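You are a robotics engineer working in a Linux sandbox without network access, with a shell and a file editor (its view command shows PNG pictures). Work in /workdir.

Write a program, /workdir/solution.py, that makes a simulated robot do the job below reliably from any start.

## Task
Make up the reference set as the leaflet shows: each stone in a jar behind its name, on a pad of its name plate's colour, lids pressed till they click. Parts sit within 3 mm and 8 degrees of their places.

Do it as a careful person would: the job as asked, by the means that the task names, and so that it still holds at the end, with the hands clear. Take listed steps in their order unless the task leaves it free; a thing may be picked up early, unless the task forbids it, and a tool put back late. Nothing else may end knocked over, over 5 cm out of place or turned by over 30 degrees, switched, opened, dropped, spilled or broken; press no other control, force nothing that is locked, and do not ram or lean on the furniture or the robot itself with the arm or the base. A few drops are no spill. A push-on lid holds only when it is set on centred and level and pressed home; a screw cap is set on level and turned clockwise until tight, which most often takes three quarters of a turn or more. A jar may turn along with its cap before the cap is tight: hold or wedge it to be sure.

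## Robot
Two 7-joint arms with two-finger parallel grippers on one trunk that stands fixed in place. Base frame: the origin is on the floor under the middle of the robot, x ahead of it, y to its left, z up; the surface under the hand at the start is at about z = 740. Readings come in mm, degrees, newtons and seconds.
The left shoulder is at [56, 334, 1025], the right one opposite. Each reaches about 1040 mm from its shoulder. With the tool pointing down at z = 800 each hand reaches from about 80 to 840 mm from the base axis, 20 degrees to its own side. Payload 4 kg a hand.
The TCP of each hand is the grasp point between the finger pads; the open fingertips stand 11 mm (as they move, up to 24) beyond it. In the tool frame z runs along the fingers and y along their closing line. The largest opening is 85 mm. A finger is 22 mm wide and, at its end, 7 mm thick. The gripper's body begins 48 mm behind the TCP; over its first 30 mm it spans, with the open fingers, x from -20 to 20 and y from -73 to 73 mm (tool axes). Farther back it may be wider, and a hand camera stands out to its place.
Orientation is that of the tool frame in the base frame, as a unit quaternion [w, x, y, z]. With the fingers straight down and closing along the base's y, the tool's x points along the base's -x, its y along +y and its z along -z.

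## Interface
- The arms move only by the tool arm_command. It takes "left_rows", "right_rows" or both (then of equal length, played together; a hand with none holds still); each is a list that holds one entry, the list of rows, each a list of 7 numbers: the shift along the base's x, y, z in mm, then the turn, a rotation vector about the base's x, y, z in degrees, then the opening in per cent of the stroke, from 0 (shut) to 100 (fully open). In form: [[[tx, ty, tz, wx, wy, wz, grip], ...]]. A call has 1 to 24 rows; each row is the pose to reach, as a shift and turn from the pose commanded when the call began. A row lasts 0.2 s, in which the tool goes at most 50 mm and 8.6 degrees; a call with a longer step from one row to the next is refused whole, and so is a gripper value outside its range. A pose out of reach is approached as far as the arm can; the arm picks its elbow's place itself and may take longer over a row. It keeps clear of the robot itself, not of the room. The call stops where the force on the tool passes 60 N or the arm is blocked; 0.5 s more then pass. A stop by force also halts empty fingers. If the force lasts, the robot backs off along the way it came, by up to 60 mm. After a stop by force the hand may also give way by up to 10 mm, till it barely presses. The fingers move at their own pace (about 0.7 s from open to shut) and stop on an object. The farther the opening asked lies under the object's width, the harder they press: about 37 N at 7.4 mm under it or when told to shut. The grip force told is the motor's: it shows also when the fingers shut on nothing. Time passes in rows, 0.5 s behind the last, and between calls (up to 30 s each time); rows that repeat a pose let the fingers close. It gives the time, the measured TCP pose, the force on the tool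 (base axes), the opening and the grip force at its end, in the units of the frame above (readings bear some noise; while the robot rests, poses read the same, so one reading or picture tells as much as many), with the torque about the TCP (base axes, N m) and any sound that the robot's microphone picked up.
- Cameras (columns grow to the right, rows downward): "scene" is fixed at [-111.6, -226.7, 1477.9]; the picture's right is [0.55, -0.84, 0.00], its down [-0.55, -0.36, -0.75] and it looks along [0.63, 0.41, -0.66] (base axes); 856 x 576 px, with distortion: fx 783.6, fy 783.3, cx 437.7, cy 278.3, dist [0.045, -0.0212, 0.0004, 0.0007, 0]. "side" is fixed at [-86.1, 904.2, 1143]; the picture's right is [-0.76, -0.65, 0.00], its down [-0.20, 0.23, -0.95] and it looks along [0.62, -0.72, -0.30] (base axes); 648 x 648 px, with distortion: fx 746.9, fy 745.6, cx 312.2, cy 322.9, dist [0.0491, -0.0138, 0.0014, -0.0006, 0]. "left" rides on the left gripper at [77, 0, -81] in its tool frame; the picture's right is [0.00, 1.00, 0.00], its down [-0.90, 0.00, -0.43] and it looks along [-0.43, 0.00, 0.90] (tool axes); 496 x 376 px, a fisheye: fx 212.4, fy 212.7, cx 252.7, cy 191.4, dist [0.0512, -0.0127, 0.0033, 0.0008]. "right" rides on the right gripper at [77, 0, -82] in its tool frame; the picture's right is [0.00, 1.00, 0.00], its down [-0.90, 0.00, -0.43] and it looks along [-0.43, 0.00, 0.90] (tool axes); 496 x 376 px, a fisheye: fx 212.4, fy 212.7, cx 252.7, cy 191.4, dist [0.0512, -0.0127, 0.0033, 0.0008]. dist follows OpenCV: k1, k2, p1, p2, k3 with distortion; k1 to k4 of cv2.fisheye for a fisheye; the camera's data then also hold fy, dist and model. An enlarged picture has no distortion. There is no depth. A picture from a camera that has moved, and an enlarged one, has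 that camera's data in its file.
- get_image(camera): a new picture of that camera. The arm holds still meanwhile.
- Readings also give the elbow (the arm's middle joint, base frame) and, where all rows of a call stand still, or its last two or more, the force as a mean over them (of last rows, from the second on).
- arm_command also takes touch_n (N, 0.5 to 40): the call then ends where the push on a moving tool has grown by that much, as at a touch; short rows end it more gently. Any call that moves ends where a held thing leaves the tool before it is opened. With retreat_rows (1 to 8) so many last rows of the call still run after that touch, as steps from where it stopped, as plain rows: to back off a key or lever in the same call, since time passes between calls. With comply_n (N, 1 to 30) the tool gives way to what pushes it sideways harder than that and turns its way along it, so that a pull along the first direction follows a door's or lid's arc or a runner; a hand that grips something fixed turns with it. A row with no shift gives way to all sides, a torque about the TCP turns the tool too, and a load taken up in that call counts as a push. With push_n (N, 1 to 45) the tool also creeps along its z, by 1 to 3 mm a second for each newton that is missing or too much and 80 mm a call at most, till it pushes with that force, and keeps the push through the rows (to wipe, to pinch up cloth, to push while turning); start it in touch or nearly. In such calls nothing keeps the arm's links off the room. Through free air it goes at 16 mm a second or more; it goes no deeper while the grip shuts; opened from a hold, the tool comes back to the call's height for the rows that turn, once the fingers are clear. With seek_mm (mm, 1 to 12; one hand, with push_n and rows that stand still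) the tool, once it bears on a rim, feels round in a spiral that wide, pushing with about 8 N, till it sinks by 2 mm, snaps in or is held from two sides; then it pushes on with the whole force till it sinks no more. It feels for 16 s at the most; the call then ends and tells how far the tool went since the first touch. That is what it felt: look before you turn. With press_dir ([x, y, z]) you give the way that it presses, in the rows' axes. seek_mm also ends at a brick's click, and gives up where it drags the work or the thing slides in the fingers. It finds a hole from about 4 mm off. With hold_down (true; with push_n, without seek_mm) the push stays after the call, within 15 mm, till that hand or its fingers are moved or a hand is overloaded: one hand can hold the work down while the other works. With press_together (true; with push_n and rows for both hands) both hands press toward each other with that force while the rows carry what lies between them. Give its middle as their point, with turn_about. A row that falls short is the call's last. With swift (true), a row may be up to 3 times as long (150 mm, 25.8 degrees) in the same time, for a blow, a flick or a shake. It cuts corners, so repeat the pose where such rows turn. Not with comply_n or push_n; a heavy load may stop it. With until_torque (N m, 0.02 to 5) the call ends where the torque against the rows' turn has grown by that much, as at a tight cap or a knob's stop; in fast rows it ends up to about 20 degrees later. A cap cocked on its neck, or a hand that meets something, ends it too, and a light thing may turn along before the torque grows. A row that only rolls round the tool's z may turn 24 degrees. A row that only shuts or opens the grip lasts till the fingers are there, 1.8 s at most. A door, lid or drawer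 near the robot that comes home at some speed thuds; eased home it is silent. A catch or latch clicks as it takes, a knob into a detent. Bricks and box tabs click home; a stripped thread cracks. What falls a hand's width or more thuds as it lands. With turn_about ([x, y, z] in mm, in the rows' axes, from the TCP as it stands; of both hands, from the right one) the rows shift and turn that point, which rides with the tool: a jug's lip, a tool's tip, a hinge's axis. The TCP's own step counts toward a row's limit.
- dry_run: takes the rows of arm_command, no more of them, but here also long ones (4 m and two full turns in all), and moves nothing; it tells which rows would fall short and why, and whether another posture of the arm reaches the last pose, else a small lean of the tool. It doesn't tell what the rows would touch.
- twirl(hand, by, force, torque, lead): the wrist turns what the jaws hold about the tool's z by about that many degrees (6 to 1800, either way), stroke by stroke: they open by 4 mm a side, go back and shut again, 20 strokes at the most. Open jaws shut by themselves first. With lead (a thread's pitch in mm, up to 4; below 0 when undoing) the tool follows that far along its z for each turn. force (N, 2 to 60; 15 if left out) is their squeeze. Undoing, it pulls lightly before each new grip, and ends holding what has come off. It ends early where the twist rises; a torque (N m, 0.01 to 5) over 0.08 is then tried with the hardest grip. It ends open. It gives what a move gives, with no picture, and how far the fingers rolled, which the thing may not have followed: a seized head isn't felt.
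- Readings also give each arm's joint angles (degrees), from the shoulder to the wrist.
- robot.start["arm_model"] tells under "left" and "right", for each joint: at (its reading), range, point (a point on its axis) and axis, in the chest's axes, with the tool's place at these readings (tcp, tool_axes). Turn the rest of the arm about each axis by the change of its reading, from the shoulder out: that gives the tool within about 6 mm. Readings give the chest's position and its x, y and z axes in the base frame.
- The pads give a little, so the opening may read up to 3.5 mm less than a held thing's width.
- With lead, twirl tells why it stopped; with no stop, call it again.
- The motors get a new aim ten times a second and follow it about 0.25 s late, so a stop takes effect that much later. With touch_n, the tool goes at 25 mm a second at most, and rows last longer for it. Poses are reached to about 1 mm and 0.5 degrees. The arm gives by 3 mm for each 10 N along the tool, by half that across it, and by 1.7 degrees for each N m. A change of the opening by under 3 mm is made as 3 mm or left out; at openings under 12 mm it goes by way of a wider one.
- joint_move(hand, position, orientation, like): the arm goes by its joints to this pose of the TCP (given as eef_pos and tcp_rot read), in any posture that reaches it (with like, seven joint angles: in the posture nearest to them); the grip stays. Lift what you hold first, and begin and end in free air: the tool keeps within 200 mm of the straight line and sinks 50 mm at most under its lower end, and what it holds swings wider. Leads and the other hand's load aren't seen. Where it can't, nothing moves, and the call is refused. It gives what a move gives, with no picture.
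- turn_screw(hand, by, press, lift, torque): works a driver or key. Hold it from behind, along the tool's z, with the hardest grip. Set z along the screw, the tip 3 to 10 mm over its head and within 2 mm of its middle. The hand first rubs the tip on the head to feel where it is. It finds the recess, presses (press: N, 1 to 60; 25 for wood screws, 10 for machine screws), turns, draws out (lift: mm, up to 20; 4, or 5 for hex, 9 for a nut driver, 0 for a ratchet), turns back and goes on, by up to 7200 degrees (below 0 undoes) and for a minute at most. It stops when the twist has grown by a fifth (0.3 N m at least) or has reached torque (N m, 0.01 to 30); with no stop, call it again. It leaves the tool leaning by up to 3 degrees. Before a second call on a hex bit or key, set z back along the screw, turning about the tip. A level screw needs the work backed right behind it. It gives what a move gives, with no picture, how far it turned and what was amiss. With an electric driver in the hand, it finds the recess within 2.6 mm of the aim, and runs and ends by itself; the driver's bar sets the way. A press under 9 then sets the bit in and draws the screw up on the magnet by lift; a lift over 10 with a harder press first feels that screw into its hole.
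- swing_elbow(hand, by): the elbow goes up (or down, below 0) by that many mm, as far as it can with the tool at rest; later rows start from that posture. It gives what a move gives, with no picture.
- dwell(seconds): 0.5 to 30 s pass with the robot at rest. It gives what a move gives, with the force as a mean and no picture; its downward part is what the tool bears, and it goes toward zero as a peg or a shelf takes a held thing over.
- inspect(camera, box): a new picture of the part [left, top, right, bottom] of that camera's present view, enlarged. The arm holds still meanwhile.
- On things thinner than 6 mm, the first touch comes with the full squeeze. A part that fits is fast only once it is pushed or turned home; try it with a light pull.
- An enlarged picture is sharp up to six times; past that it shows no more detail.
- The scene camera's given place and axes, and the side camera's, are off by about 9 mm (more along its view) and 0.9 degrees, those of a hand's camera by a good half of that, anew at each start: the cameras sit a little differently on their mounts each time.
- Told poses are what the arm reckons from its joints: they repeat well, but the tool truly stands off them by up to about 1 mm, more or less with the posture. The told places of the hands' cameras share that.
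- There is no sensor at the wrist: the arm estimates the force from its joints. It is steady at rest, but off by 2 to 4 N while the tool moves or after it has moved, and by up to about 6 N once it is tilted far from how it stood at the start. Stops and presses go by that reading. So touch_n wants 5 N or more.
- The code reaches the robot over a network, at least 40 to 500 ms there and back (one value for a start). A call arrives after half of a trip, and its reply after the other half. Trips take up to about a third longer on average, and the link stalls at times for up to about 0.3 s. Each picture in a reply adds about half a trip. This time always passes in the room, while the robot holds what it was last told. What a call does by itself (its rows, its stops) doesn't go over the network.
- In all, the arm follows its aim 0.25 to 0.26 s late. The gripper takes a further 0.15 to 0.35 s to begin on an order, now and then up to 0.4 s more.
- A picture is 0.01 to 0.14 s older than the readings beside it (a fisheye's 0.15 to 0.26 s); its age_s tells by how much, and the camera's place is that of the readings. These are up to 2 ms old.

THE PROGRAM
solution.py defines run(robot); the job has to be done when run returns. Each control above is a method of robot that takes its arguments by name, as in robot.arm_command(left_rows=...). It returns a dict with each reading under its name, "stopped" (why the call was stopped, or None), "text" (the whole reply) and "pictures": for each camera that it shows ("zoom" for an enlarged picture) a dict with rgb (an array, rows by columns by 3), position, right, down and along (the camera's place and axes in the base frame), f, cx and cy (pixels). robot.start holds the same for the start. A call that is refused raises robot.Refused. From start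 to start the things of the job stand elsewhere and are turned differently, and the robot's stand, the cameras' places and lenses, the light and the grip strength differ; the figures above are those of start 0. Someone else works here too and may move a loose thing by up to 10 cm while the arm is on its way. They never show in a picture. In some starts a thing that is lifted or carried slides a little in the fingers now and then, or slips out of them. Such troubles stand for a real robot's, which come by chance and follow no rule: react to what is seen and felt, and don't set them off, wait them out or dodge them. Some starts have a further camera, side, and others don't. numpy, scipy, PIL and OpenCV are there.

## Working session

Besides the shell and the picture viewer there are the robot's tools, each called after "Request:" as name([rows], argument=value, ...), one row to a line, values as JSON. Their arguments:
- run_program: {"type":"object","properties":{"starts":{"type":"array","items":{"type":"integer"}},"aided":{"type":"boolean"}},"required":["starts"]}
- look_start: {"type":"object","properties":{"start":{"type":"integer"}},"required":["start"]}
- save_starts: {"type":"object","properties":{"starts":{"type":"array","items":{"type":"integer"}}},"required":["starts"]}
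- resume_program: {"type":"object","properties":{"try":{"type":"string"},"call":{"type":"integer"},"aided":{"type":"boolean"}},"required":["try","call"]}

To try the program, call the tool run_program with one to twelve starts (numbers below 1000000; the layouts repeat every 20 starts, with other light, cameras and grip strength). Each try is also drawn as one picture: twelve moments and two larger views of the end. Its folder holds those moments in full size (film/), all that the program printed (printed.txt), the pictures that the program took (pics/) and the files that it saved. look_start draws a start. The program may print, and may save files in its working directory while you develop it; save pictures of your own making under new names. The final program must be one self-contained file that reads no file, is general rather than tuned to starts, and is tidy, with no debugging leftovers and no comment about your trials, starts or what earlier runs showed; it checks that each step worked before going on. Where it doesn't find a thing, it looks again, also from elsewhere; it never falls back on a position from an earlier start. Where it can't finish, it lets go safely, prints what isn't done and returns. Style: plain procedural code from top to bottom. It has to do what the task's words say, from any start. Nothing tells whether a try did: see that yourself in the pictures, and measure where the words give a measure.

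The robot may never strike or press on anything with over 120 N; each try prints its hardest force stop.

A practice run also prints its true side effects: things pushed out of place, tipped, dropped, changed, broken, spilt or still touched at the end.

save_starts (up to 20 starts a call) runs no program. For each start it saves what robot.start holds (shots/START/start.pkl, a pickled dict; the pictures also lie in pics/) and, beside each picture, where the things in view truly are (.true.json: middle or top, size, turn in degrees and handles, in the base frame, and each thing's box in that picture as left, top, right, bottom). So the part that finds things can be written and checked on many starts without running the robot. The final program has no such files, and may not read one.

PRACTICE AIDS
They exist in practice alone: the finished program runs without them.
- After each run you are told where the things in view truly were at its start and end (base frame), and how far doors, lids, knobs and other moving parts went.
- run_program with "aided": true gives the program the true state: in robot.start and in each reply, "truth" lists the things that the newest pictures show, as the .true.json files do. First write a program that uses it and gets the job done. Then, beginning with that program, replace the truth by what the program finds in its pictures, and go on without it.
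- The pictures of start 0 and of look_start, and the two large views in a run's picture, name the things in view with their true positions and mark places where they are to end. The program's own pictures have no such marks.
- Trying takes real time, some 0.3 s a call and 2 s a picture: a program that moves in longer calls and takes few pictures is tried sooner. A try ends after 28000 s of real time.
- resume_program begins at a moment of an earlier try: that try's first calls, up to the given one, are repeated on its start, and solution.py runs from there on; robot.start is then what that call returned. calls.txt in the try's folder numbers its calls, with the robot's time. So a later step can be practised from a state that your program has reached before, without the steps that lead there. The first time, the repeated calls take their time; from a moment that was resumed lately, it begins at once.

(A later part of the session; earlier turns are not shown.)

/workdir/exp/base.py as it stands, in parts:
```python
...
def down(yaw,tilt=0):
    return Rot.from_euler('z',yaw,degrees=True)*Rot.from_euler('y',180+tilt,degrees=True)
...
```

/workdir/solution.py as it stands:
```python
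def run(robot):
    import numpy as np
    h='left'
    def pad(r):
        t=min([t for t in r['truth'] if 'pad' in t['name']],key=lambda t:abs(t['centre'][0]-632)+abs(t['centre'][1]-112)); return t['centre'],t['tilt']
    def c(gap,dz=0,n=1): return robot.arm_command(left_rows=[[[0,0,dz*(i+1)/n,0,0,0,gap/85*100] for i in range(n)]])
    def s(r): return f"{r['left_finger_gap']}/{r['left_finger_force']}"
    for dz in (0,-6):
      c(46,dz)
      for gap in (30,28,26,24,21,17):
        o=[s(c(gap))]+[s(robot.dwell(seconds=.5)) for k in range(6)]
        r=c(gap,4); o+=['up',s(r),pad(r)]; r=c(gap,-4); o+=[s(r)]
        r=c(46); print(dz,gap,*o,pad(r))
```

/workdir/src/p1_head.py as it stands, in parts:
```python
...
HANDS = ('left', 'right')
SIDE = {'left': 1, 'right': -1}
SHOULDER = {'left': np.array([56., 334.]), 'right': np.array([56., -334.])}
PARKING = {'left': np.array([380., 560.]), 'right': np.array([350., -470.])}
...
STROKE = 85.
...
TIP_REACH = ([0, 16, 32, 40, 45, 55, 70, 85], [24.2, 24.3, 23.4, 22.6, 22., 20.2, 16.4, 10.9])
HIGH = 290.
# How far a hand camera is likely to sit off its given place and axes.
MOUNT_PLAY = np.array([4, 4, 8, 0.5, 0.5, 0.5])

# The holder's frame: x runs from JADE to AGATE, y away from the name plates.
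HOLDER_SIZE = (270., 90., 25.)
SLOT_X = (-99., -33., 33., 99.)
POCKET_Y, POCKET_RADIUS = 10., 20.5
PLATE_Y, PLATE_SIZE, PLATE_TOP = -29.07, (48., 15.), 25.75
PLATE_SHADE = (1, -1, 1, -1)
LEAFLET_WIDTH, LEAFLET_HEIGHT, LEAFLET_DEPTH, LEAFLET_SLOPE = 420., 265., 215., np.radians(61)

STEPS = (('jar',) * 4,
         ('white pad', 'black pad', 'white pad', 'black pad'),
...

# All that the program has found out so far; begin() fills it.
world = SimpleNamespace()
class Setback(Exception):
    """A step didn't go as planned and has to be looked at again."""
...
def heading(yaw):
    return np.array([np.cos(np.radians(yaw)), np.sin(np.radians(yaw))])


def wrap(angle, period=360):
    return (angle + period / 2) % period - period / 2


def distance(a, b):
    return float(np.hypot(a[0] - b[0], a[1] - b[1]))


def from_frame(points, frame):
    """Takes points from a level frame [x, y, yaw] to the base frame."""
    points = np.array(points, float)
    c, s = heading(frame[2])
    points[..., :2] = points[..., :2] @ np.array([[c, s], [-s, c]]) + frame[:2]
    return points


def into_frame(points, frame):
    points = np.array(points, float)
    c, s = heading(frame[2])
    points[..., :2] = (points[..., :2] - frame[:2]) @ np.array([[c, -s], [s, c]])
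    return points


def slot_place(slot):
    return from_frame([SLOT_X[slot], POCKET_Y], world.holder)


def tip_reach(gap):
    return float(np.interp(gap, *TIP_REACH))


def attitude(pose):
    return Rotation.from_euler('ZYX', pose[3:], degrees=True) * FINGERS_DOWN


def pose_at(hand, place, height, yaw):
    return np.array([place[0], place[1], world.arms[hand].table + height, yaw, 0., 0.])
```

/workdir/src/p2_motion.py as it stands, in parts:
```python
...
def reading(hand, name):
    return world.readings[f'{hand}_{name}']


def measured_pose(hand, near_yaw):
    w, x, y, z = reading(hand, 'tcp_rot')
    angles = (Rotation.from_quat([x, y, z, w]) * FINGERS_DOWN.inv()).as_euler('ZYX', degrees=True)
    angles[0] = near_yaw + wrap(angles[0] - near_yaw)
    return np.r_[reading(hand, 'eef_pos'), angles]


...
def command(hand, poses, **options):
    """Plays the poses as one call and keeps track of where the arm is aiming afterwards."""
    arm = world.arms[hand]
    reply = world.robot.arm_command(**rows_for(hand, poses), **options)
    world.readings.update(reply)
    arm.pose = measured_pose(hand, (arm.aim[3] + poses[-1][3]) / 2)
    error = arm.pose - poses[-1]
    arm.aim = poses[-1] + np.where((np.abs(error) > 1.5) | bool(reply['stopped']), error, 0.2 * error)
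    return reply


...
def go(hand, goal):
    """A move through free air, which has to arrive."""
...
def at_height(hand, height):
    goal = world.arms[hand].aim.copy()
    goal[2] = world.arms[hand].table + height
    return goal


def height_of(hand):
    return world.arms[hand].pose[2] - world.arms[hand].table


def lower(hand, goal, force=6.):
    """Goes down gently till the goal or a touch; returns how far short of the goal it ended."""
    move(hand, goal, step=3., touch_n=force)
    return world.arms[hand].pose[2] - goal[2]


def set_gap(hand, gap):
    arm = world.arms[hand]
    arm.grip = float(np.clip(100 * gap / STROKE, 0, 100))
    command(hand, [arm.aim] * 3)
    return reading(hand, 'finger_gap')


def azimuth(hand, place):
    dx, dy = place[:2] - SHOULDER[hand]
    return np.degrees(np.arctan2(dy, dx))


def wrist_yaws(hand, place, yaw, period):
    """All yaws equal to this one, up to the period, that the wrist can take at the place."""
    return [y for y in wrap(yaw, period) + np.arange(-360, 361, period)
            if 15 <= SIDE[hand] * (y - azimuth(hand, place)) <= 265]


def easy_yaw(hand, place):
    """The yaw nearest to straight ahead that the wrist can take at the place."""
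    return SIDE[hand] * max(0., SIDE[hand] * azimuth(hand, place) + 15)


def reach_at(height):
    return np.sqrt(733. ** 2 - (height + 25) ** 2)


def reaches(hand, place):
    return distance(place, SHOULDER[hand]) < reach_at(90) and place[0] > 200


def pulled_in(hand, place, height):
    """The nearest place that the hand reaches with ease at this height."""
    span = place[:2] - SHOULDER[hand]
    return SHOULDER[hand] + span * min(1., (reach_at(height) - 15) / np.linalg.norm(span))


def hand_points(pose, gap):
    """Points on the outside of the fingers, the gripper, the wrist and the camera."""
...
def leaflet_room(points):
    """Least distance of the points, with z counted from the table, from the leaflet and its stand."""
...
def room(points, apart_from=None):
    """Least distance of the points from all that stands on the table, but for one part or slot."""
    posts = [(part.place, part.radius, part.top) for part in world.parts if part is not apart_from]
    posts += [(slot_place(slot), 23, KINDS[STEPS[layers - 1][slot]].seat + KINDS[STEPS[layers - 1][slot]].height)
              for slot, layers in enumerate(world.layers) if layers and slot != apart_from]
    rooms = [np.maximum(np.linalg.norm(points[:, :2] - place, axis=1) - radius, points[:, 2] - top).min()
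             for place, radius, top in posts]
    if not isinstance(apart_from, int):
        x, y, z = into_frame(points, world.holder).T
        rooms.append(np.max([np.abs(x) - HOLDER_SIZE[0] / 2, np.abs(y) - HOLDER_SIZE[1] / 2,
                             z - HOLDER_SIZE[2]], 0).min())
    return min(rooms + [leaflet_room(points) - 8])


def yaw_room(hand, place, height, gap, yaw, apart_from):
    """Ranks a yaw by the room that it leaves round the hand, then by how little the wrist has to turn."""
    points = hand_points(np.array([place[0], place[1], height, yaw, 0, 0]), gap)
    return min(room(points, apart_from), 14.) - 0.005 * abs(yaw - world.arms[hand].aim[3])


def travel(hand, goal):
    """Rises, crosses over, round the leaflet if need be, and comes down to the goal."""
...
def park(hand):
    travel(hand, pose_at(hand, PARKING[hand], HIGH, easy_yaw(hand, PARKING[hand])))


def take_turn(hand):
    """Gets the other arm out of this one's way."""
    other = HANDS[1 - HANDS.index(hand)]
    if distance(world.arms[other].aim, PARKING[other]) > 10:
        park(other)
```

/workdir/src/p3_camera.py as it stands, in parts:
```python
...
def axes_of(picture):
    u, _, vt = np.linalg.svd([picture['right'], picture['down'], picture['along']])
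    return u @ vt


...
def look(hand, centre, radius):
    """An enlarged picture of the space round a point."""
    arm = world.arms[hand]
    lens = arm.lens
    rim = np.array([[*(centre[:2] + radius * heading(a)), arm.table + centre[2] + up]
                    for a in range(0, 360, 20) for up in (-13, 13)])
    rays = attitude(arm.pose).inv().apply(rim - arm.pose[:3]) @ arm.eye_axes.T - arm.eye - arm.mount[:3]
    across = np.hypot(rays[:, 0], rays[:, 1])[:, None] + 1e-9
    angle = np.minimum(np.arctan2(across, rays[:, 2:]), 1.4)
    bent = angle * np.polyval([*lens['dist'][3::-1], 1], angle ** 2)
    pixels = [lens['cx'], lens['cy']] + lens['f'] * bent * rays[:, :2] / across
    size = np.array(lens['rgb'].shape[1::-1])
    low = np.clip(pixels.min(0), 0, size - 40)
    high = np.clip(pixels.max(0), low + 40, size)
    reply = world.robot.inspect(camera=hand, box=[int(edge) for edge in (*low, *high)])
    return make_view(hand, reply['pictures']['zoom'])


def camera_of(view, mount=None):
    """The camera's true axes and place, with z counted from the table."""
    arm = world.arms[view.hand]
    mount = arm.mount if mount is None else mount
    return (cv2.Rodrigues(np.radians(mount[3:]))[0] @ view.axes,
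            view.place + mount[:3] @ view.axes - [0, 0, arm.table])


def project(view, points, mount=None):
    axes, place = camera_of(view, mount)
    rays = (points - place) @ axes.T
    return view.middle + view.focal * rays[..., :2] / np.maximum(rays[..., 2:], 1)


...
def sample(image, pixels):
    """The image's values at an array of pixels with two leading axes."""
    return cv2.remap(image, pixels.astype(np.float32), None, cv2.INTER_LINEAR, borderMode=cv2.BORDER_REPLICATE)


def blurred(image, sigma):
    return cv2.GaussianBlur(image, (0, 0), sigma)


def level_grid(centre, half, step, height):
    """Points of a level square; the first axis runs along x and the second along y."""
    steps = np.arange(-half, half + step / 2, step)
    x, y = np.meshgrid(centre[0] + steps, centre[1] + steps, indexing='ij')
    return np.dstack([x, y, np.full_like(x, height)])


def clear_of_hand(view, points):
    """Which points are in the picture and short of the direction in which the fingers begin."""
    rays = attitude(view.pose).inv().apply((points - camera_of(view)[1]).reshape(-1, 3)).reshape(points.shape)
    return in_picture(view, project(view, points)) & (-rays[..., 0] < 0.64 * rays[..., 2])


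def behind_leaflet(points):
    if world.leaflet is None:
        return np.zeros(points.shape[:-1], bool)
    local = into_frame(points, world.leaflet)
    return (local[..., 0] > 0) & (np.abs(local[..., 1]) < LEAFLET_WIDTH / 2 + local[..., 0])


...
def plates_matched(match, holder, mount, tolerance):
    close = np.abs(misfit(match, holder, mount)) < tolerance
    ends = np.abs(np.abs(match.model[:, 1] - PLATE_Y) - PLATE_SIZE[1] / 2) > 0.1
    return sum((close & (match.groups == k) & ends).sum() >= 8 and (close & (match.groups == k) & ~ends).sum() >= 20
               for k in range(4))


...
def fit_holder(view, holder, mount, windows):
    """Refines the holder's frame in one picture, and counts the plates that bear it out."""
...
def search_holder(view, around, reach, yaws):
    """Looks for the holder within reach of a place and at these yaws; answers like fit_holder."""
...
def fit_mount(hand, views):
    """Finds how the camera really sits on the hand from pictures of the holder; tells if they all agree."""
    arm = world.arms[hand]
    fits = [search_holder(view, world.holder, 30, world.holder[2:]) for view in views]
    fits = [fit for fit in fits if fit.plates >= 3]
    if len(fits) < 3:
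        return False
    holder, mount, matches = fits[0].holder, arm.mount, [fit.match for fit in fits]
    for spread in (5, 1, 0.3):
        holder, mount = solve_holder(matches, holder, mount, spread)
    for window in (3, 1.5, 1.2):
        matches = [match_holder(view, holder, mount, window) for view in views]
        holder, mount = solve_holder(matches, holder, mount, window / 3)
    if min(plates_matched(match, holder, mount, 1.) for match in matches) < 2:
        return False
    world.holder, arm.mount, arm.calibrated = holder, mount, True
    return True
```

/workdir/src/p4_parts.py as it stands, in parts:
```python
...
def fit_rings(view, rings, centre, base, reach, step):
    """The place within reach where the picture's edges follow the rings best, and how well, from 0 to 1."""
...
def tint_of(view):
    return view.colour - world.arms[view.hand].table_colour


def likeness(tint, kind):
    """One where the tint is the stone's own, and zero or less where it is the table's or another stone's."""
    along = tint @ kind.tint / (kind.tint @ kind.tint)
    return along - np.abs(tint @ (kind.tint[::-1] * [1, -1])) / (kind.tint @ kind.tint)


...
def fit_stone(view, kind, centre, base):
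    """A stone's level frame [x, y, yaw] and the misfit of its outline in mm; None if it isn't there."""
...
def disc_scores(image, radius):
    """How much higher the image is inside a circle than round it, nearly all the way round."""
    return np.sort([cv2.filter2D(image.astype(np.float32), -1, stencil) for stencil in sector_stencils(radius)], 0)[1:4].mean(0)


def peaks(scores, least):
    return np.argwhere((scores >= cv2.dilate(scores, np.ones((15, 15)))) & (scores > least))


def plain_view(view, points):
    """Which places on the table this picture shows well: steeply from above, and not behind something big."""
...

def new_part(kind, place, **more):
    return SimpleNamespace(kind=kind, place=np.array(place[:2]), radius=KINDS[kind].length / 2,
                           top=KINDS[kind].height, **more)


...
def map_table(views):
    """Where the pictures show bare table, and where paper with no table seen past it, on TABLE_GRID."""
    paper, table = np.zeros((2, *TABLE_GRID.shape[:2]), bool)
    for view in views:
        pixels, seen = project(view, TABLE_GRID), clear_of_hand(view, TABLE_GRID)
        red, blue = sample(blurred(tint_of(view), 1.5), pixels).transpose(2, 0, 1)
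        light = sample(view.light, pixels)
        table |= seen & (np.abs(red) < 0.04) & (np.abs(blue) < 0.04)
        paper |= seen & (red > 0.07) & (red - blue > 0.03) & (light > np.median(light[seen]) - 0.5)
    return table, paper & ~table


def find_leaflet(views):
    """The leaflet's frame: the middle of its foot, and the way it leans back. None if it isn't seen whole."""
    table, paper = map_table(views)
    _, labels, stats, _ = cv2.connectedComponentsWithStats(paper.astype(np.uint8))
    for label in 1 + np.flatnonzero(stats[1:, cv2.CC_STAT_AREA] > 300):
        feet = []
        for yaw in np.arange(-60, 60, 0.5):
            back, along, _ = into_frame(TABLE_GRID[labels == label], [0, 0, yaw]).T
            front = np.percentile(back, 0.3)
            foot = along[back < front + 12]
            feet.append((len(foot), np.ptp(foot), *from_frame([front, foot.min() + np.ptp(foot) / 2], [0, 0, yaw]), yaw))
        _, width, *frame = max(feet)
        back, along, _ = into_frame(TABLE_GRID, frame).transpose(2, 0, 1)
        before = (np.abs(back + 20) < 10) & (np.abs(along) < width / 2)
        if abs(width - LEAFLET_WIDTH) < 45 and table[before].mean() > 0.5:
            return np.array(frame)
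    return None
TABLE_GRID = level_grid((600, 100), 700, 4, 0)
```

```bash
cd /workdir/src; python3 - <<'E'
import re
s=open('p1_head.py').read()
a=s.index("STEPS = ("); b=s.index("# All that the program has found out")
s=s[:a]+'''HOLDER_TINT = np.array([0.03, 0.15])

STEPS = (('jar',) * 4,
         ('white pad', 'black pad', 'white pad', 'black pad'),
         ('jade', 'amber', 'lapis', 'agate'),
         ('lid',) * 4)

# Radius and height of the circular edges that show on each round part.
RINGS = {'jar': ((16.5, 22), (16.5, 5), (20, 5), (20, 16), (22.4, 16), (20, 0)),
         'pad': ((16, 21.5), (12.2, 20.5), (13, 22), (11.5, 18), (16, 0)),
         'lid': ((22.8, 21.5), (20.4, 8.5), (23, 8.5), (20.4, 21.3), (23, 0))}

# The fingers come down `margin` wider than the part, with their tips to `hold` above its underside, and shut
# in stages to `squeezes` under its width. Its underside has to pass the `rim`, is let go at `release`,
# and ends at `seat`.
HANDLING = {'jar': dict(margin=14, hold=11.5, squeezes=(8,), rim=25, release=14, seat=16),
            'pad': dict(margin=14, hold=12, squeezes=(1, 5), rim=38, release=27, seat=20),
            'stone': dict(margin=11, hold=1, squeezes=(4,), rim=43, release=39.5, seat=38),
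            'lid': dict(margin=14, hold=7, squeezes=(8,), rim=38, release=31, seat=32)}


def part_kind(family, length, width, height, tint=(0, 0)):
    """The tint is the part's log ratios of red and blue to green, less those of the table."""
    return SimpleNamespace(family=family, length=length, width=width, height=height, tint=np.array(tint),
                           **HANDLING[family])


KINDS = {'jar': part_kind('jar', 45, 45, 22),
         'white pad': part_kind('pad', 32, 32, 22),
         'black pad': part_kind('pad', 32, 32, 22),
         'jade': part_kind('stone', 22, 17, 12, (-0.3, -0.2)),
         'amber': part_kind('stone', 21, 19, 13, (0.43, -0.93)),
         'lapis': part_kind('stone', 20, 20, 11, (-0.09, 0.63)),
         'agate': part_kind('stone', 22, 16, 12, (0.76, -0.15)),
         'lid': part_kind('lid', 46, 46, 24)}

'''+s[b:]
s=s.replace("PLATE_SHADE = (1, -1, 1, -1)\nLEAFLET_WIDTH","PLATE_SHADE = (1, -1, 1, -1)\nHOLDER_TINT = np.array([0.03, 0.15])\nLEAFLET_WIDTH").replace("\n\nHOLDER_TINT = np.array([0.03, 0.15])\n\nSTEPS","\n\nSTEPS")
s=s.replace("HIGH = 290.\n","HIGH = 290.\n# A hand's camera rides this far behind and above the TCP.\nEYE_BEHIND, EYE_ABOVE = 77., 81.\n")
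open('p1_head.py','w').write(s)

s=open('p2_motion.py').read()
s=s.replace("    world.readings.update(reply)\n","    world.readings.update(reply)\n    world.clicked |= 'snap' in reply['text']\n")
open('p2_motion.py','w').write(s)

s=open('p3_camera.py').read()
s=s.replace("np.arctan2(across, rays[:, 2:]), 1.4)","np.arctan2(across, rays[:, 2:]), 0.95)")
s=s.replace("    if min(plates_matched(match, holder, mount, 1.) for match in matches) < 2:","    if sum(plates_matched(match, holder, mount, 1.) >= 2 for match in matches) < len(views) - 1:")
open('p3_camera.py','w').write(s)

s=open('p4_parts.py').read()
a=s.index("def new_part"); b=s.index("def find_leaflet")
s=s[:a]+'''def new_part(name, place):
    return SimpleNamespace(name=name, place=np.array(place[:2]), radius=KINDS[name].length / 2,
                           top=KINDS[name].height, checked=False, doubts=0)


def find_parts(view):
    """The loose parts that a picture of a stretch of table shows well."""
    grid = level_grid(camera_of(view)[1], 270, 2, 10)
    pixels, plain = project(view, grid), plain_view(view, grid)
    tint, light = sample(blurred(tint_of(view), 1), pixels), sample(blurred(view.light, 1), pixels)
    found = []
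    for stone in STEPS[2]:
        scores = disc_scores(np.clip(likeness(tint, KINDS[stone]), 0, 1), 9)
        found += [new_part(stone, grid[i, j]) for i, j in peaks(scores, 0.5)]
    grey = np.clip(tint.min(2) + tint.mean(2), -0.04, 0.07) / 2
    for i, j in peaks(disc_scores(grey, 22.5), 0.004):
        if not plain[i, j] or any(distance(part.place, grid[i, j]) < 22 for part in found):
            continue
        away = np.linalg.norm(grid - grid[i, j], axis=2)
        shade = np.median(light[away < 10]) - np.median(light[(away > 27) & (away < 35)])
        red, blue = np.median(tint[away < 10], 0)
        if shade < -0.55 or red - blue > 0.04:
            scores = disc_scores(-light if shade < -0.55 else tint[..., 0], 16) * (away < 14)
            found.append(new_part('black pad' if shade < -0.55 else 'white pad', grid[scores == scores.max()][0]))
            continue
        (jar, as_jar), (lid, as_lid) = (fit_rings(view, RINGS[name], grid[i, j], 0, 8, 0.8) for name in ('jar', 'lid'))
        haze = min(np.percentile(tint[away < 17].mean(1), 25), 0.045)
        if max(as_jar, as_lid) > 0.15:
            found.append(new_part('lid', lid) if as_lid - as_jar + 3 * haze > 0.135 else new_part('jar', jar))
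    return [part for part in found if plain_view(view, np.r_[part.place, 10])]


def map_table(views):
    """A grid on the table's plane, and where on it the pictures show bare table, paper and the holder's tint."""
    grid = level_grid((600, 100), 700, 4, 0)
    table, paper, holder = np.zeros((3, *grid.shape[:2]), bool)
    for view in views:
        pixels, seen = project(view, grid), clear_of_hand(view, grid)
        tint, light = sample(blurred(tint_of(view), 1.5), pixels), sample(view.light, pixels)
        red, blue = tint.transpose(2, 0, 1)
        table |= seen & (np.abs(tint).max(2) < 0.04)
        paper |= seen & (red > 0.07) & (red - blue > 0.03) & (light > np.median(light[seen]) - 0.5)
        holder |= seen & (np.abs(tint - HOLDER_TINT).max(2) < 0.05) & (blue - red > 0.07)
    return SimpleNamespace(grid=grid, table=table, paper=paper & ~table, holder=holder & ~table)


'''+s[b:]
s=s.replace("def find_leaflet(views):","def find_leaflet(chart):").replace("    table, paper = map_table(views)\n","").replace("(paper.astype","(chart.paper.astype").replace("TABLE_GRID = level_grid((600, 100), 700, 4, 0)","").replace("TABLE_GRID","chart.grid").replace("and table[before]","and chart.table[before]")
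open('p4_parts.py','w').write(s.rstrip()+'\n')
E
cat > p5_task.py <<'E'


# ---------------------------------------------------------------- looking round

def scan(hand):
    """A picture of all the table that the camera shows steeply from where the hand is."""
    pose, height = world.arms[hand].pose, height_of(hand) + EYE_ABOVE
    return look(hand, np.r_[pose[:2] + (0.13 * height - EYE_BEHIND) * heading(pose[3]), 12], 0.52 * height)


def hover(hand, place, height, yaw=None):
    """Brings the camera over the place, with the wrist near this yaw where reach and leaflet allow."""
    wanted = world.arms[hand].aim[3] if yaw is None else yaw
    choices = []
    for yaw in wrist_yaws(hand, place, wanted, 15):
        ideal = place[:2] + EYE_BEHIND * heading(yaw)
        spot = pulled_in(hand, ideal, height)
        spot[0] = max(spot[0], 260)
        while leaflet_room(hand_points(np.r_[spot, height, yaw, 0, 0], STROKE)) < 25:
            spot -= 10 * heading(world.leaflet[2])
        choices.append((distance(spot, ideal) + 0.15 * abs(wrap(yaw - wanted)), *spot, yaw))
    _, x, y, yaw = min(choices)
    travel(hand, pose_at(hand, (x, y), height, yaw))


def nearest_hand(place):
    return min(HANDS, key=lambda hand: distance(place, SHOULDER[hand]))


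def note_parts(view):
    """Brings the list of loose parts up to date. A clear jar is easily missed, so it is given a close look first."""
    found = find_parts(view)
    kept = []
    for part in world.parts:
        same = [new for new in found if distance(new.place, part.place) < 15]
        if same and (same[0].name == part.name or part.checked and {part.name, same[0].name} == {'jar', 'lid'}):
            found = [new for new in found if new is not same[0]]
            part.place = same[0].place
            kept.append(part)
        elif not same and (part.name == 'jar' and not part.doubts or not plain_view(view, np.r_[part.place, 10])):
            kept.append(part)
    world.parts = kept + found


def look_round(hand, place):
    take_turn(hand)
    hover(hand, place, 210)
    note_parts(scan(hand))


def survey():
    """Pictures of the whole table from high up; each round takes them from other places than the last."""
    wide, turn = ((0, 0), (1, 180), (-1, 0), (0, 180))[world.surveys % 4]
    world.surveys += 1
    views = []
    for hand, (outer, inner) in (('right', (-250, -10)), ('left', (480, 230))):
        take_turn(hand)
        outer, near, far = outer + SIDE[hand] * 70 * wide, 470 - 50 * wide - 0.85 * turn, 645 - 0.5 * turn
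        for place in ((near, outer), (far, outer), (far, inner), (near, inner)):
            place = pulled_in(hand, np.array(place), HIGH)
            travel(hand, pose_at(hand, place, HIGH, easy_yaw(hand, place) + SIDE[hand] * turn))
            views.append(scan(hand))
        colours = []
        for view in views[-4:]:
            grid = level_grid(camera_of(view)[1], 200, 4, 0)
            colours.append(sample(view.colour, project(view, grid))[clear_of_hand(view, grid)])
        if world.arms[hand].table_colour is None:
            world.arms[hand].table_colour = np.median(np.vstack(colours), 0)
    return views


def find_holder(hand, around):
    """Looks for the holder round a place, from two sides if need be; tells if it is there."""
    take_turn(hand)
    for turn in (0, 120):
        hover(hand, around, 230, world.arms[hand].aim[3] + turn)
        fit = search_holder(scan(hand), around, 120, range(0, 360, 3))
        if fit.plates >= 3:
            world.holder = fit.holder
            return True
    return False


def holder_in_place(hand, slot):
    """Measures the holder's frame again, round the slot; tells if it is still where it was."""
    view = look(hand, np.r_[slot_place(slot), HOLDER_SIZE[2]], 95)
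    fit = fit_holder(view, world.holder, world.arms[hand].mount, (4, 2, 1))
    shift = distance(from_frame([SLOT_X[slot], POCKET_Y], fit.holder), slot_place(slot))
    if fit.plates == 0 or shift > 2.5 * fit.plates:
        return False
    world.holder = fit.holder
    return True


def follow_holder(hand):
    if not find_holder(hand, world.holder):
        raise Setback('the holder is not in sight')


# ---------------------------------------------------------------- getting ready

def begin(robot):
    world.robot, world.readings, world.arms = robot, dict(robot.start), {}
    for hand in HANDS:
        pose, picture = measured_pose(hand, 0), robot.start['pictures'][hand]
        axes = axes_of(picture)
        world.arms[hand] = SimpleNamespace(aim=pose.copy(), pose=pose, grip=100., held=None, table=740.,
                                           table_colour=None, lens=picture, mount=np.zeros(6), calibrated=False,
                                           eye=axes @ (picture['position'] - pose[:3]),
                                           eye_axes=attitude(pose).inv().apply(axes))
    world.holder = world.leaflet = world.chart = None
    world.parts, world.layers, world.surveys, world.clicked = [], [0] * 4, 0, False


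def calibrate(hand):
    """Finds how the camera sits on the hand by looking at the holder from all sides and two heights."""
    take_turn(hand)
    views = []
    for turn, height in ((20, 200), (20, 120), (100, 120), (100, 200), (180, 200), (180, 120), (260, 120), (260, 200)):
        yaw = azimuth(hand, world.holder) + SIDE[hand] * turn
        place = pulled_in(hand, world.holder[:2] + 30 * heading(yaw), height)
        while leaflet_room(hand_points(np.r_[place, height, yaw, 0, 0], STROKE)) < 30:
            place -= 10 * heading(world.leaflet[2])
        travel(hand, pose_at(hand, place, height, yaw))
        views.append(look(hand, np.r_[world.holder[:2], HOLDER_SIZE[2]], 140 if height > 150 else 110))
    return fit_mount(hand, views)


def feel_height(hand):
    """Touches the holder's top to learn the table's height as this arm reckons it."""
    arm = world.arms[hand]
    spot = min((from_frame([x, 34], world.holder) for x in (-66, 0, 66)),
               key=lambda spot: distance(spot, SHOULDER[hand]))
    if not reaches(hand, spot):
        return
    top = HOLDER_SIZE[2] + tip_reach(0)
    arm.grip = 0.
    travel(hand, pose_at(hand, spot, top + 20, best_yaw(hand, spot, top, 0, world.holder[2], 180, 0)))
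    short = lower(hand, at_height(hand, top - 12))
    rise = height_of(hand) + 0.3 * reading(hand, 'ft_force')[2] - top
    arm.grip = 100.
    go(hand, at_height(hand, 90))
    if short > 1.5:
        arm.table += rise
        arm.mount[:3] += arm.eye_axes @ [0, 0, -rise]


def get_ready():
    """Finds the leaflet and the holder, calibrates both cameras and lists the loose parts."""
    views = []
    for _ in range(4):
        views += survey()
        chart = map_table(views)
        world.leaflet = find_leaflet(chart)
        if world.leaflet is None:
            continue
        weight = blurred((chart.holder & ~behind_leaflet(chart.grid)).astype(np.float32), 12)
        around = chart.grid[weight == weight.max()][0]
        if find_holder(nearest_hand(around), around):
            break
    else:
        raise Setback('the leaflet or the holder is not in sight')
    for hand in sorted(HANDS, key=lambda hand: distance(world.holder, SHOULDER[hand])):
        for _ in range(3):
            if calibrate(hand):
                break
            follow_holder(hand)
        else:
            raise Setback(f'the {hand} camera could not be calibrated')
        feel_height(hand)
    world.chart = map_table(views)
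    for view in views:
        note_parts(view)


# ---------------------------------------------------------------- picking up and putting down

def best_yaw(hand, place, height, gap, yaw, period, apart_from):
    return max(wrist_yaws(hand, place, yaw, period),
               key=lambda yaw: yaw_room(hand, place, height, gap, yaw, apart_from))


def symmetry(kind):
    """The least turn after which the fingers meet the part in the same way."""
    return 180 if kind.length > kind.width else 10


def measure(view, kind, place, base, least=0.25):
    """The level frame of such a part near the place, with its underside at that height; None if there is none."""
    if kind.family == 'stone':
        frame, error = fit_stone(view, kind, place, base)
        return frame if error < 0.5 and distance(frame, place) < 14 else None
    centre, score = fit_rings(view, RINGS[kind.family], place, base, 9, 0.3)
    return np.r_[centre, 0] if score > least else None


def look_at(hand, kind, place, base):
    return look(hand, np.r_[place[:2], base + kind.height / 2], kind.length / 2 + 14)


def examine(hand, part):
    """Gives a loose part a close look; returns its frame if it is there and is what it was taken for."""
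    name = part.name
    view = look_at(hand, KINDS[name], part.place, 0)
    if name in ('jar', 'lid'):
        part.name = max(('jar', 'lid'), key=lambda name: fit_rings(view, RINGS[name], part.place, 0, 9, 0.3)[1])
    frame = measure(view, KINDS[part.name], part.place, 0)
    if frame is None:
        part.name = name
        part.doubts += 1
        look_round(hand, part.place)
        raise Setback(f'the {name} is not where it was seen')
    part.place, part.checked = frame[:2], True
    return frame


def holding(hand):
    arm = world.arms[hand]
    return reading(hand, 'finger_force') > 1 and reading(hand, 'finger_gap') > STROKE * arm.grip / 100 - 1


def grip(hand, name, frame, base):
    """Comes down round a part that stands at this frame and height, and shuts the fingers on it."""
    arm, kind = world.arms[hand], KINDS[name]
    yaw = arm.aim[3] + (wrap(frame[2] - arm.aim[3], 180) if symmetry(kind) == 180 else 0)
    go(hand, pose_at(hand, frame, base + kind.height + 8 + tip_reach(kind.width), yaw))
    if lower(hand, pose_at(hand, frame, base + kind.hold + tip_reach(kind.width), yaw)) > 3:
        raise Setback(f'the fingers met something on their way down to the {name}')
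    for squeeze in kind.squeezes:
        gap = set_gap(hand, kind.width - squeeze)
    if not holding(hand) or gap > kind.width + 2.5:
        raise Setback(f'the fingers did not get hold of the {name}')
    arm.held = SimpleNamespace(name=name, below=height_of(hand) - base,
                               offset=np.r_[into_frame(frame[:2], arm.pose[[0, 1, 3]])[0], 0, 0])


def pick_up(hand, part, name):
    arm, kind = world.arms[hand], KINDS[name]
    take_turn(hand)
    arm.grip = 100 * (kind.width + kind.margin) / STROKE
    height, turn = kind.hold + tip_reach(kind.width), None
    yaw = best_yaw(hand, part.place, height, kind.width + kind.margin, 0, 10, part)
    hover(hand, part.place, 210, yaw)
    note_parts(scan(hand))
    if not any(other is part for other in world.parts):
        raise Setback(f'the {name} is not where it was seen')
    for _ in range(3):
        yaw = best_yaw(hand, part.place, height, kind.width + kind.margin, turn or 0, symmetry(kind) if turn else 10, part)
        travel(hand, pose_at(hand, part.place, 90, yaw))
        frame = examine(hand, part)
        if part.name != name:
            raise Setback(f'what looked like a {name} is a {part.name}')
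        if distance(frame, arm.pose) < 4 and (symmetry(kind) < 180 or turn and abs(wrap(frame[2] - yaw, 180)) < 8):
            break
        turn = frame[2]
    grip(hand, name, frame, 0)
    world.parts = [other for other in world.parts if other is not part]


def carry(hand, place, yaw):
    """Takes the held part over a place, with its underside a little above all that stands on the table."""
    arm = world.arms[hand]
    height = 12 + arm.held.below + max(HOLDER_SIZE[2], *(stack_top(slot) for slot in range(4)))
    go(hand, at_height(hand, max(height, height_of(hand))))
    travel(hand, pose_at(hand, place, height, yaw))
    if not holding(hand):
        raise Setback(f'the {arm.held.name} is no longer in the hand')


def let_go(hand):
    arm = world.arms[hand]
    set_gap(hand, KINDS[arm.held.name].width + 8)
    arm.held = None
    go(hand, at_height(hand, 105))


def free_spot(near, hands):
    """The nearest place on the table with room all round that these hands reach."""
    chart = world.chart
    spots = chart.grid[::4, ::4][cv2.blur(chart.table.astype(np.float32), (25, 25))[::4, ::4] > 0.95]
    spots = [spot for spot in spots if all(distance(spot, SHOULDER[hand]) < reach_at(130) for hand in hands)]
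    if not spots:
        raise Setback('there is no free place on the table')
    return min(spots, key=lambda spot: distance(spot, near) - 20 * min(room(spot[None]), 60)
               - 20 * min(leaflet_room(spot[None]), 120))[:2]


def put_down(hand, spot):
    """Sets the held part on the table."""
    arm = world.arms[hand]
    name, below = arm.held.name, arm.held.below
    carry(hand, spot, best_yaw(hand, spot, below, KINDS[name].width + 8, 0, 10, None))
    go(hand, at_height(hand, below + 27))
    if lower(hand, at_height(hand, below - 0.5)) > 5:
        look_round(hand, spot)
        raise Setback(f'something is in the way of the {name}')
    let_go(hand)
    world.parts.append(new_part(name, spot))
    world.parts[-1].checked = True
    return world.parts[-1]


# ---------------------------------------------------------------- building up the set

def check_hold(hand):
    """Measures how the part lies between the fingers; a pad is too much hidden by them for that."""
    arm = world.arms[hand]
    kind, base, tool = KINDS[arm.held.name], height_of(hand) - arm.held.below, arm.pose[[0, 1, 3]]
    if kind.family != 'pad':
        frame = measure(look_at(hand, kind, tool, base), kind, tool, base, 0.17)
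        if frame is not None:
            turn = wrap(frame[2] - tool[2], 180) if symmetry(kind) == 180 else 0
            arm.held.offset = np.r_[into_frame(frame[:2], tool), turn]


def seat(hand, slot):
    """Lowers the held part into its slot and lets go once it is down."""
    arm = world.arms[hand]
    held, kind = arm.held, KINDS[arm.held.name]
    for _ in range(4):
        place = slot_place(slot)
        if not reaches(hand, place):
            break
        carry(hand, place, best_yaw(hand, place, kind.seat + held.below, kind.width + 8, world.holder[2],
                                    symmetry(kind), slot))
        if not holder_in_place(hand, slot):
            follow_holder(hand)
            continue
        check_hold(hand)
        yaw = arm.aim[3] + (wrap(world.holder[2] - held.offset[2] - arm.aim[3], 180) if symmetry(kind) == 180 else 0)
        place = from_frame(-held.offset[:2], [*slot_place(slot), yaw])
        go(hand, pose_at(hand, place, kind.rim + 4 + held.below, yaw))
        short = lower(hand, pose_at(hand, place, kind.release + held.below, yaw))
        if short > 4.5 and kind.family in ('jar', 'lid'):
            command(hand, [arm.aim] * 2, push_n=8, seek_mm=3)
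            short = lower(hand, at_height(hand, kind.release + held.below))
        if short <= 4.5 and holding(hand) and holder_in_place(hand, slot):
            let_go(hand)
            return
    raise Setback(f'the {held.name} would not go into its place')


def see_seated(hand, name, slot):
    """The frame of the part in its slot, seen from straight above; None if it isn't there."""
    kind = KINDS[name]
    for turn in (0, 90):
        hover(hand, slot_place(slot), 105, world.arms[hand].aim[3] + turn)
        if not holder_in_place(hand, slot):
            follow_holder(hand)
            continue
        frame = measure(look_at(hand, kind, slot_place(slot), kind.seat), kind, slot_place(slot), kind.seat)
        if frame is not None:
            return frame
    return None


def sits_right(name, frame, slot):
    askew = abs(wrap(frame[2] - world.holder[2], 180)) if symmetry(KINDS[name]) == 180 else 0
    return distance(frame, slot_place(slot)) < 2.2 and askew < 5


def press_lid(hand, slot):
    """Presses on the middle of the lid with shut fingers, harder and harder, till it clicks."""
    arm, place = world.arms[hand], slot_place(slot)
    top = KINDS['lid'].seat + KINDS['lid'].height + tip_reach(0)
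    set_gap(hand, 0)
    travel(hand, pose_at(hand, place, top + 12, best_yaw(hand, place, top, 0, 0, 10, slot)))
    lower(hand, at_height(hand, top - 2))
    for force in (20, 30, 38, 45):
        if world.clicked or not -4 < height_of(hand) - top < 5:
            break
        command(hand, [arm.aim] * 5, push_n=force)
    go(hand, at_height(hand, 105))
    return world.clicked


def take_out(hand, name, frame, slot):
    """Grips a part again that sits badly in its slot."""
    arm, kind = world.arms[hand], KINDS[name]
    set_gap(hand, kind.width + 8)
    base = max(kind.seat, kind.release)
    yaw = best_yaw(hand, frame, base + kind.hold + tip_reach(kind.width), kind.width + 8, frame[2], symmetry(kind), slot)
    travel(hand, pose_at(hand, frame, 105, yaw))
    grip(hand, name, frame, base)
    arm.held.below += base - kind.seat


def hands_for(*places):
    return [hand for hand in HANDS if all(reaches(hand, place) for place in places)]


def choose_part(name, slot):
    """The most promising part of this name; those that only one hand reaches go first, to where it reaches."""
    if not any(part.name == name and not part.doubts for part in world.parts):
        for view in survey():
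            note_parts(view)
    parts = [part for part in world.parts if hands_for(part.place)
             and (part.name == name or {part.name, name} == {'jar', 'lid'} and not part.checked)]
    if not parts:
        raise Setback(f'no {name} is in sight and in reach')
    return min(parts, key=lambda part: (part.doubts, part.name != name, not hands_for(part.place, slot_place(slot)),
                                        len(hands_for(part.place)), distance(part.place, slot_place(slot))))


def put_in(name, slot):
    """Fetches a part, passing it from hand to hand by way of the table if need be, and fits it in its slot."""
    part = choose_part(name, slot)
    if not hands_for(part.place, slot_place(slot)):
        hand = nearest_hand(part.place)
        spot = free_spot(part.place, HANDS)
        look_round(hand, spot)
        pick_up(hand, part, name)
        part = put_down(hand, free_spot(spot, HANDS))
    hands = hands_for(part.place, slot_place(slot))
    if not hands:
        raise Setback('neither hand reaches the holder')
    hand = min(hands, key=lambda hand: distance(world.arms[hand].aim, PARKING[hand]) < 10)
    pick_up(hand, part, name)
    world.clicked = False
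    for _ in range(4):
        seat(hand, slot)
        frame = see_seated(hand, name, slot)
        if frame is None:
            break
        if press_lid(hand, slot) if name == 'lid' else sits_right(name, frame, slot):
            world.layers[slot] += 1
            return
        take_out(hand, name, frame, slot)
    look_round(hand, slot_place(slot))
    raise Setback(f'the {name} is not in its place')


def recover():
    """After a setback: sets down what a hand still holds, backs off and looks at where it happened."""
    for hand in HANDS:
        arm = world.arms[hand]
        place = arm.pose[:2].copy()
        if arm.held and holding(hand):
            put_down(hand, free_spot(place, [hand]))
        elif arm.held or height_of(hand) < 85:
            arm.held = None
            if reading(hand, 'finger_force') > 1:
                set_gap(hand, reading(hand, 'finger_gap') + 8)
            go(hand, at_height(hand, max(height_of(hand), 105)))
            if world.chart:
                look_round(hand, place)


def persevere(tries, job, *arguments):
    """Tries a job again after each setback; tells if it got done."""
    for attempt in range(tries):
        try:
            if attempt:
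                recover()
            job(*arguments)
            return True
        except (Setback, world.robot.Refused) as setback:
            print(f'Setback: {setback}')
    return False


def withdraw():
    recover()
    for hand in HANDS:
        world.arms[hand].grip = 100.
        park(hand)


def run(robot):
    begin(robot)
    if persevere(2, get_ready):
        for step in STEPS:
            if not all([persevere(8, put_in, name, slot) for slot, name in enumerate(step)]):
                break
    persevere(3, withdraw)
    for slot, layers in enumerate(world.layers):
        missing = ', '.join(step[slot] for step in STEPS[layers:])
        print(f'{STEPS[2][slot].upper()}:', f'not done, lacks {missing}' if missing else 'done')
E
python3 - <<'E'
s=open('/workdir/src/p1_head.py').read()
s=s.replace('''def tip_reach(gap):''','''def stack_top(slot):
    """The height of what has been built up in a slot."""
    return max([0] + [KINDS[step[slot]].seat + KINDS[step[slot]].height for step in STEPS[:world.layers[slot]]])


def tip_reach(gap):''')
open('/workdir/src/p1_head.py','w').write(s)
s=open('/workdir/src/p2_motion.py').read()
s=s.replace('''    posts += [(slot_place(slot), 23, KINDS[STEPS[layers - 1][slot]].seat + KINDS[STEPS[layers - 1][slot]].height)
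              for slot, layers in enumerate(world.layers) if layers and slot != apart_from]
''','''    posts += [(slot_place(slot), 23, stack_top(slot)) for slot in range(4) if slot != apart_from]
''')
open('/workdir/src/p2_motion.py','w').write(s)
E
cat > dev.py <<'E'


# ================= dev wrapper
import pickle, time, sys, traceback
np.set_printoptions(suppress=True,linewidth=300,precision=2)
LOG=open('log.txt','w')
def log(*a): print(round(world.readings['time'],1),f'#{DEV.calls}',*a,file=LOG,flush=True)
DEV=SimpleNamespace(n=0,truth=[],calls=0,t0=time.process_time())
NAMES={'jar':'gem jar','white pad':'jar pad','black pad':'jar pad','lid':'jar lid'}
def tr(name,c,r=60):
    L=[t for t in DEV.truth if NAMES.get(name,name) in t['name'] and distance(t['centre'],c)<r]
    if not L: return None
    t=min(L,key=lambda t:distance(t['centre'],c)); return t['centre'],t['yaw'],t['tilt']
class Proxy:
    def __init__(s,r): s.r=r; s.start=r.start; s.Refused=r.Refused
    def __getattr__(s,n):
        def f(**k):
            DEV.calls+=1
            rep=getattr(s.r,n)(**k)
            if n=='inspect': DEV.truth=rep.get('truth') or []; DEV.pic=rep['pictures']['zoom']
            h=[l for l in rep['text'].split('\n') if l.startswith('heard')]
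            if h: log('  ',h)
            if rep.get('stopped') and 'touch_n' not in k: log('   stopped',rep['stopped'][:110])
            return rep
        return f
def state(): return dict(holder=world.holder,leaflet=world.leaflet,layers=list(world.layers),parts=[dict(vars(p)) for p in world.parts],arms={h:{k:v for k,v in vars(a).items() if k!='lens'} for h,a in world.arms.items()})
_look=look
def look(hand,centre,radius):
    v=_look(hand,centre,radius); DEV.n+=1
    f=sys._getframe(1); tag=f.f_code.co_name
    if tag in('look_at','scan'): tag=f.f_back.f_code.co_name
    p=dict(DEV.pic); p['rgb']=cv2.imencode('.png',p['rgb'])[1]
    pickle.dump(dict(pic=p,hand=hand,truth=DEV.truth,centre=centre,radius=radius,state=state(),call=DEV.calls),open(f'v{DEV.n:03d}_{tag}.pkl','wb'))
    odd=[(t['name'],t['centre'],t['tilt']) for t in DEV.truth if t['tilt']>3]
    if odd and odd!=getattr(DEV,'odd',None): log('   TILTED',odd); DEV.odd=odd
    return v
def wrapf(name,before=None,after=None):
    f=globals()[name]
    def g(*a,**k):
        if before: before(*a,**k)
        r=f(*a,**k)
        if after: after(r,*a,**k)
        return r
    globals()[name]=g
def st(h): return f"h{height_of(h):.1f} gap {reading(h,'finger_gap')}/{reading(h,'finger_force')} F{reading(h,'ft_force')}"
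def plist(): return ' '.join(f"{p.name[:3]}{p.place.round().astype(int).tolist()}{'?'*p.doubts}".replace(' ','') for p in sorted(world.parts,key=lambda p:p.name))
wrapf('put_in',lambda n,s:log('==',n,s))
wrapf('pick_up',lambda h,p,n:log(' pick',h,p.name,p.place))
wrapf('put_down',lambda h,p:log(' put_down',h,p))
wrapf('take_out',lambda h,n,f,s:log(' TAKE OUT',f))
wrapf('survey',lambda:log('survey',world.surveys))
wrapf('find_holder',None,lambda r,h,a:log('find_holder',h,a,r,world.holder,tr('holder',a,500)))
wrapf('calibrate',None,lambda r,h:log('calibrate',h,r,world.arms[h].mount,world.holder))
wrapf('feel_height',None,lambda r,h:log('table',h,round(world.arms[h].table,2)))
wrapf('get_ready',None,lambda r:log('ready',world.leaflet,len(world.parts),plist()))
wrapf('grip',None,lambda r,h,n,f,b:log(' grip',st(h),world.arms[h].held.offset))
wrapf('lower',None,lambda r,h,g:log(f'   lower short {r:.1f}',st(h)))
wrapf('check_hold',None,lambda r,h:log(' hold',world.arms[h].held.offset,st(h)))
wrapf('measure',None,lambda r,v,k,p,b,l=0:log(f'   measure v{DEV.n}',r if r is None else (r-[*p[:2],0]),f'score {DEV.score:.2f}',(lambda t:t and (np.array(t[0])-[*p[:2],740+b+k.height/2],t[1],t[2]))(tr([n for n in KINDS if KINDS[n] is k][0],p))))
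wrapf('fit_rings',None,lambda r,*a:setattr(DEV,'score',r[1]))
wrapf('fit_stone',None,lambda r,*a:setattr(DEV,'score',r[1]))
wrapf('fit_holder',None,lambda r,v,h,*a:setattr(DEV,'hf',(r.plates,r.holder-h)))
wrapf('holder_in_place',None,lambda r,h,s:log(f'   holder v{DEV.n}',r,*DEV.hf))
wrapf('press_lid',None,lambda r,h,s:log(' pressed',r))
wrapf('look_round',None,lambda r,h,p:log(f' look_round v{DEV.n}',p,plist()))
_print=print
def print(*a,**k):
    if 'file' in k: return _print(*a,**k)
    log('PRINT',*a)
    if not a[-1].endswith('done'): _print(*a)
_run=run
def run(robot):
    try: _run(Proxy(robot))
    except Exception:
        log('CRASH',traceback.format_exc()); raise
    log('end cpu',round(time.process_time()-DEV.t0))
E
cat > build.sh <<'E'
#!/bin/bash
cd /workdir/src
if [ "$1" = final ]; then cat p[1-9]_*.py > ../solution.py; else cat p[1-9]_*.py dev.py > ../solution.py; fi
python3 -m py_compile ../solution.py && wc -l ../solution.py
python3 -m pyflakes ../solution.py 2>/dev/null | head
E
chmod +x build.sh; ./build.sh
```

```text
1280 ../solution.py
```

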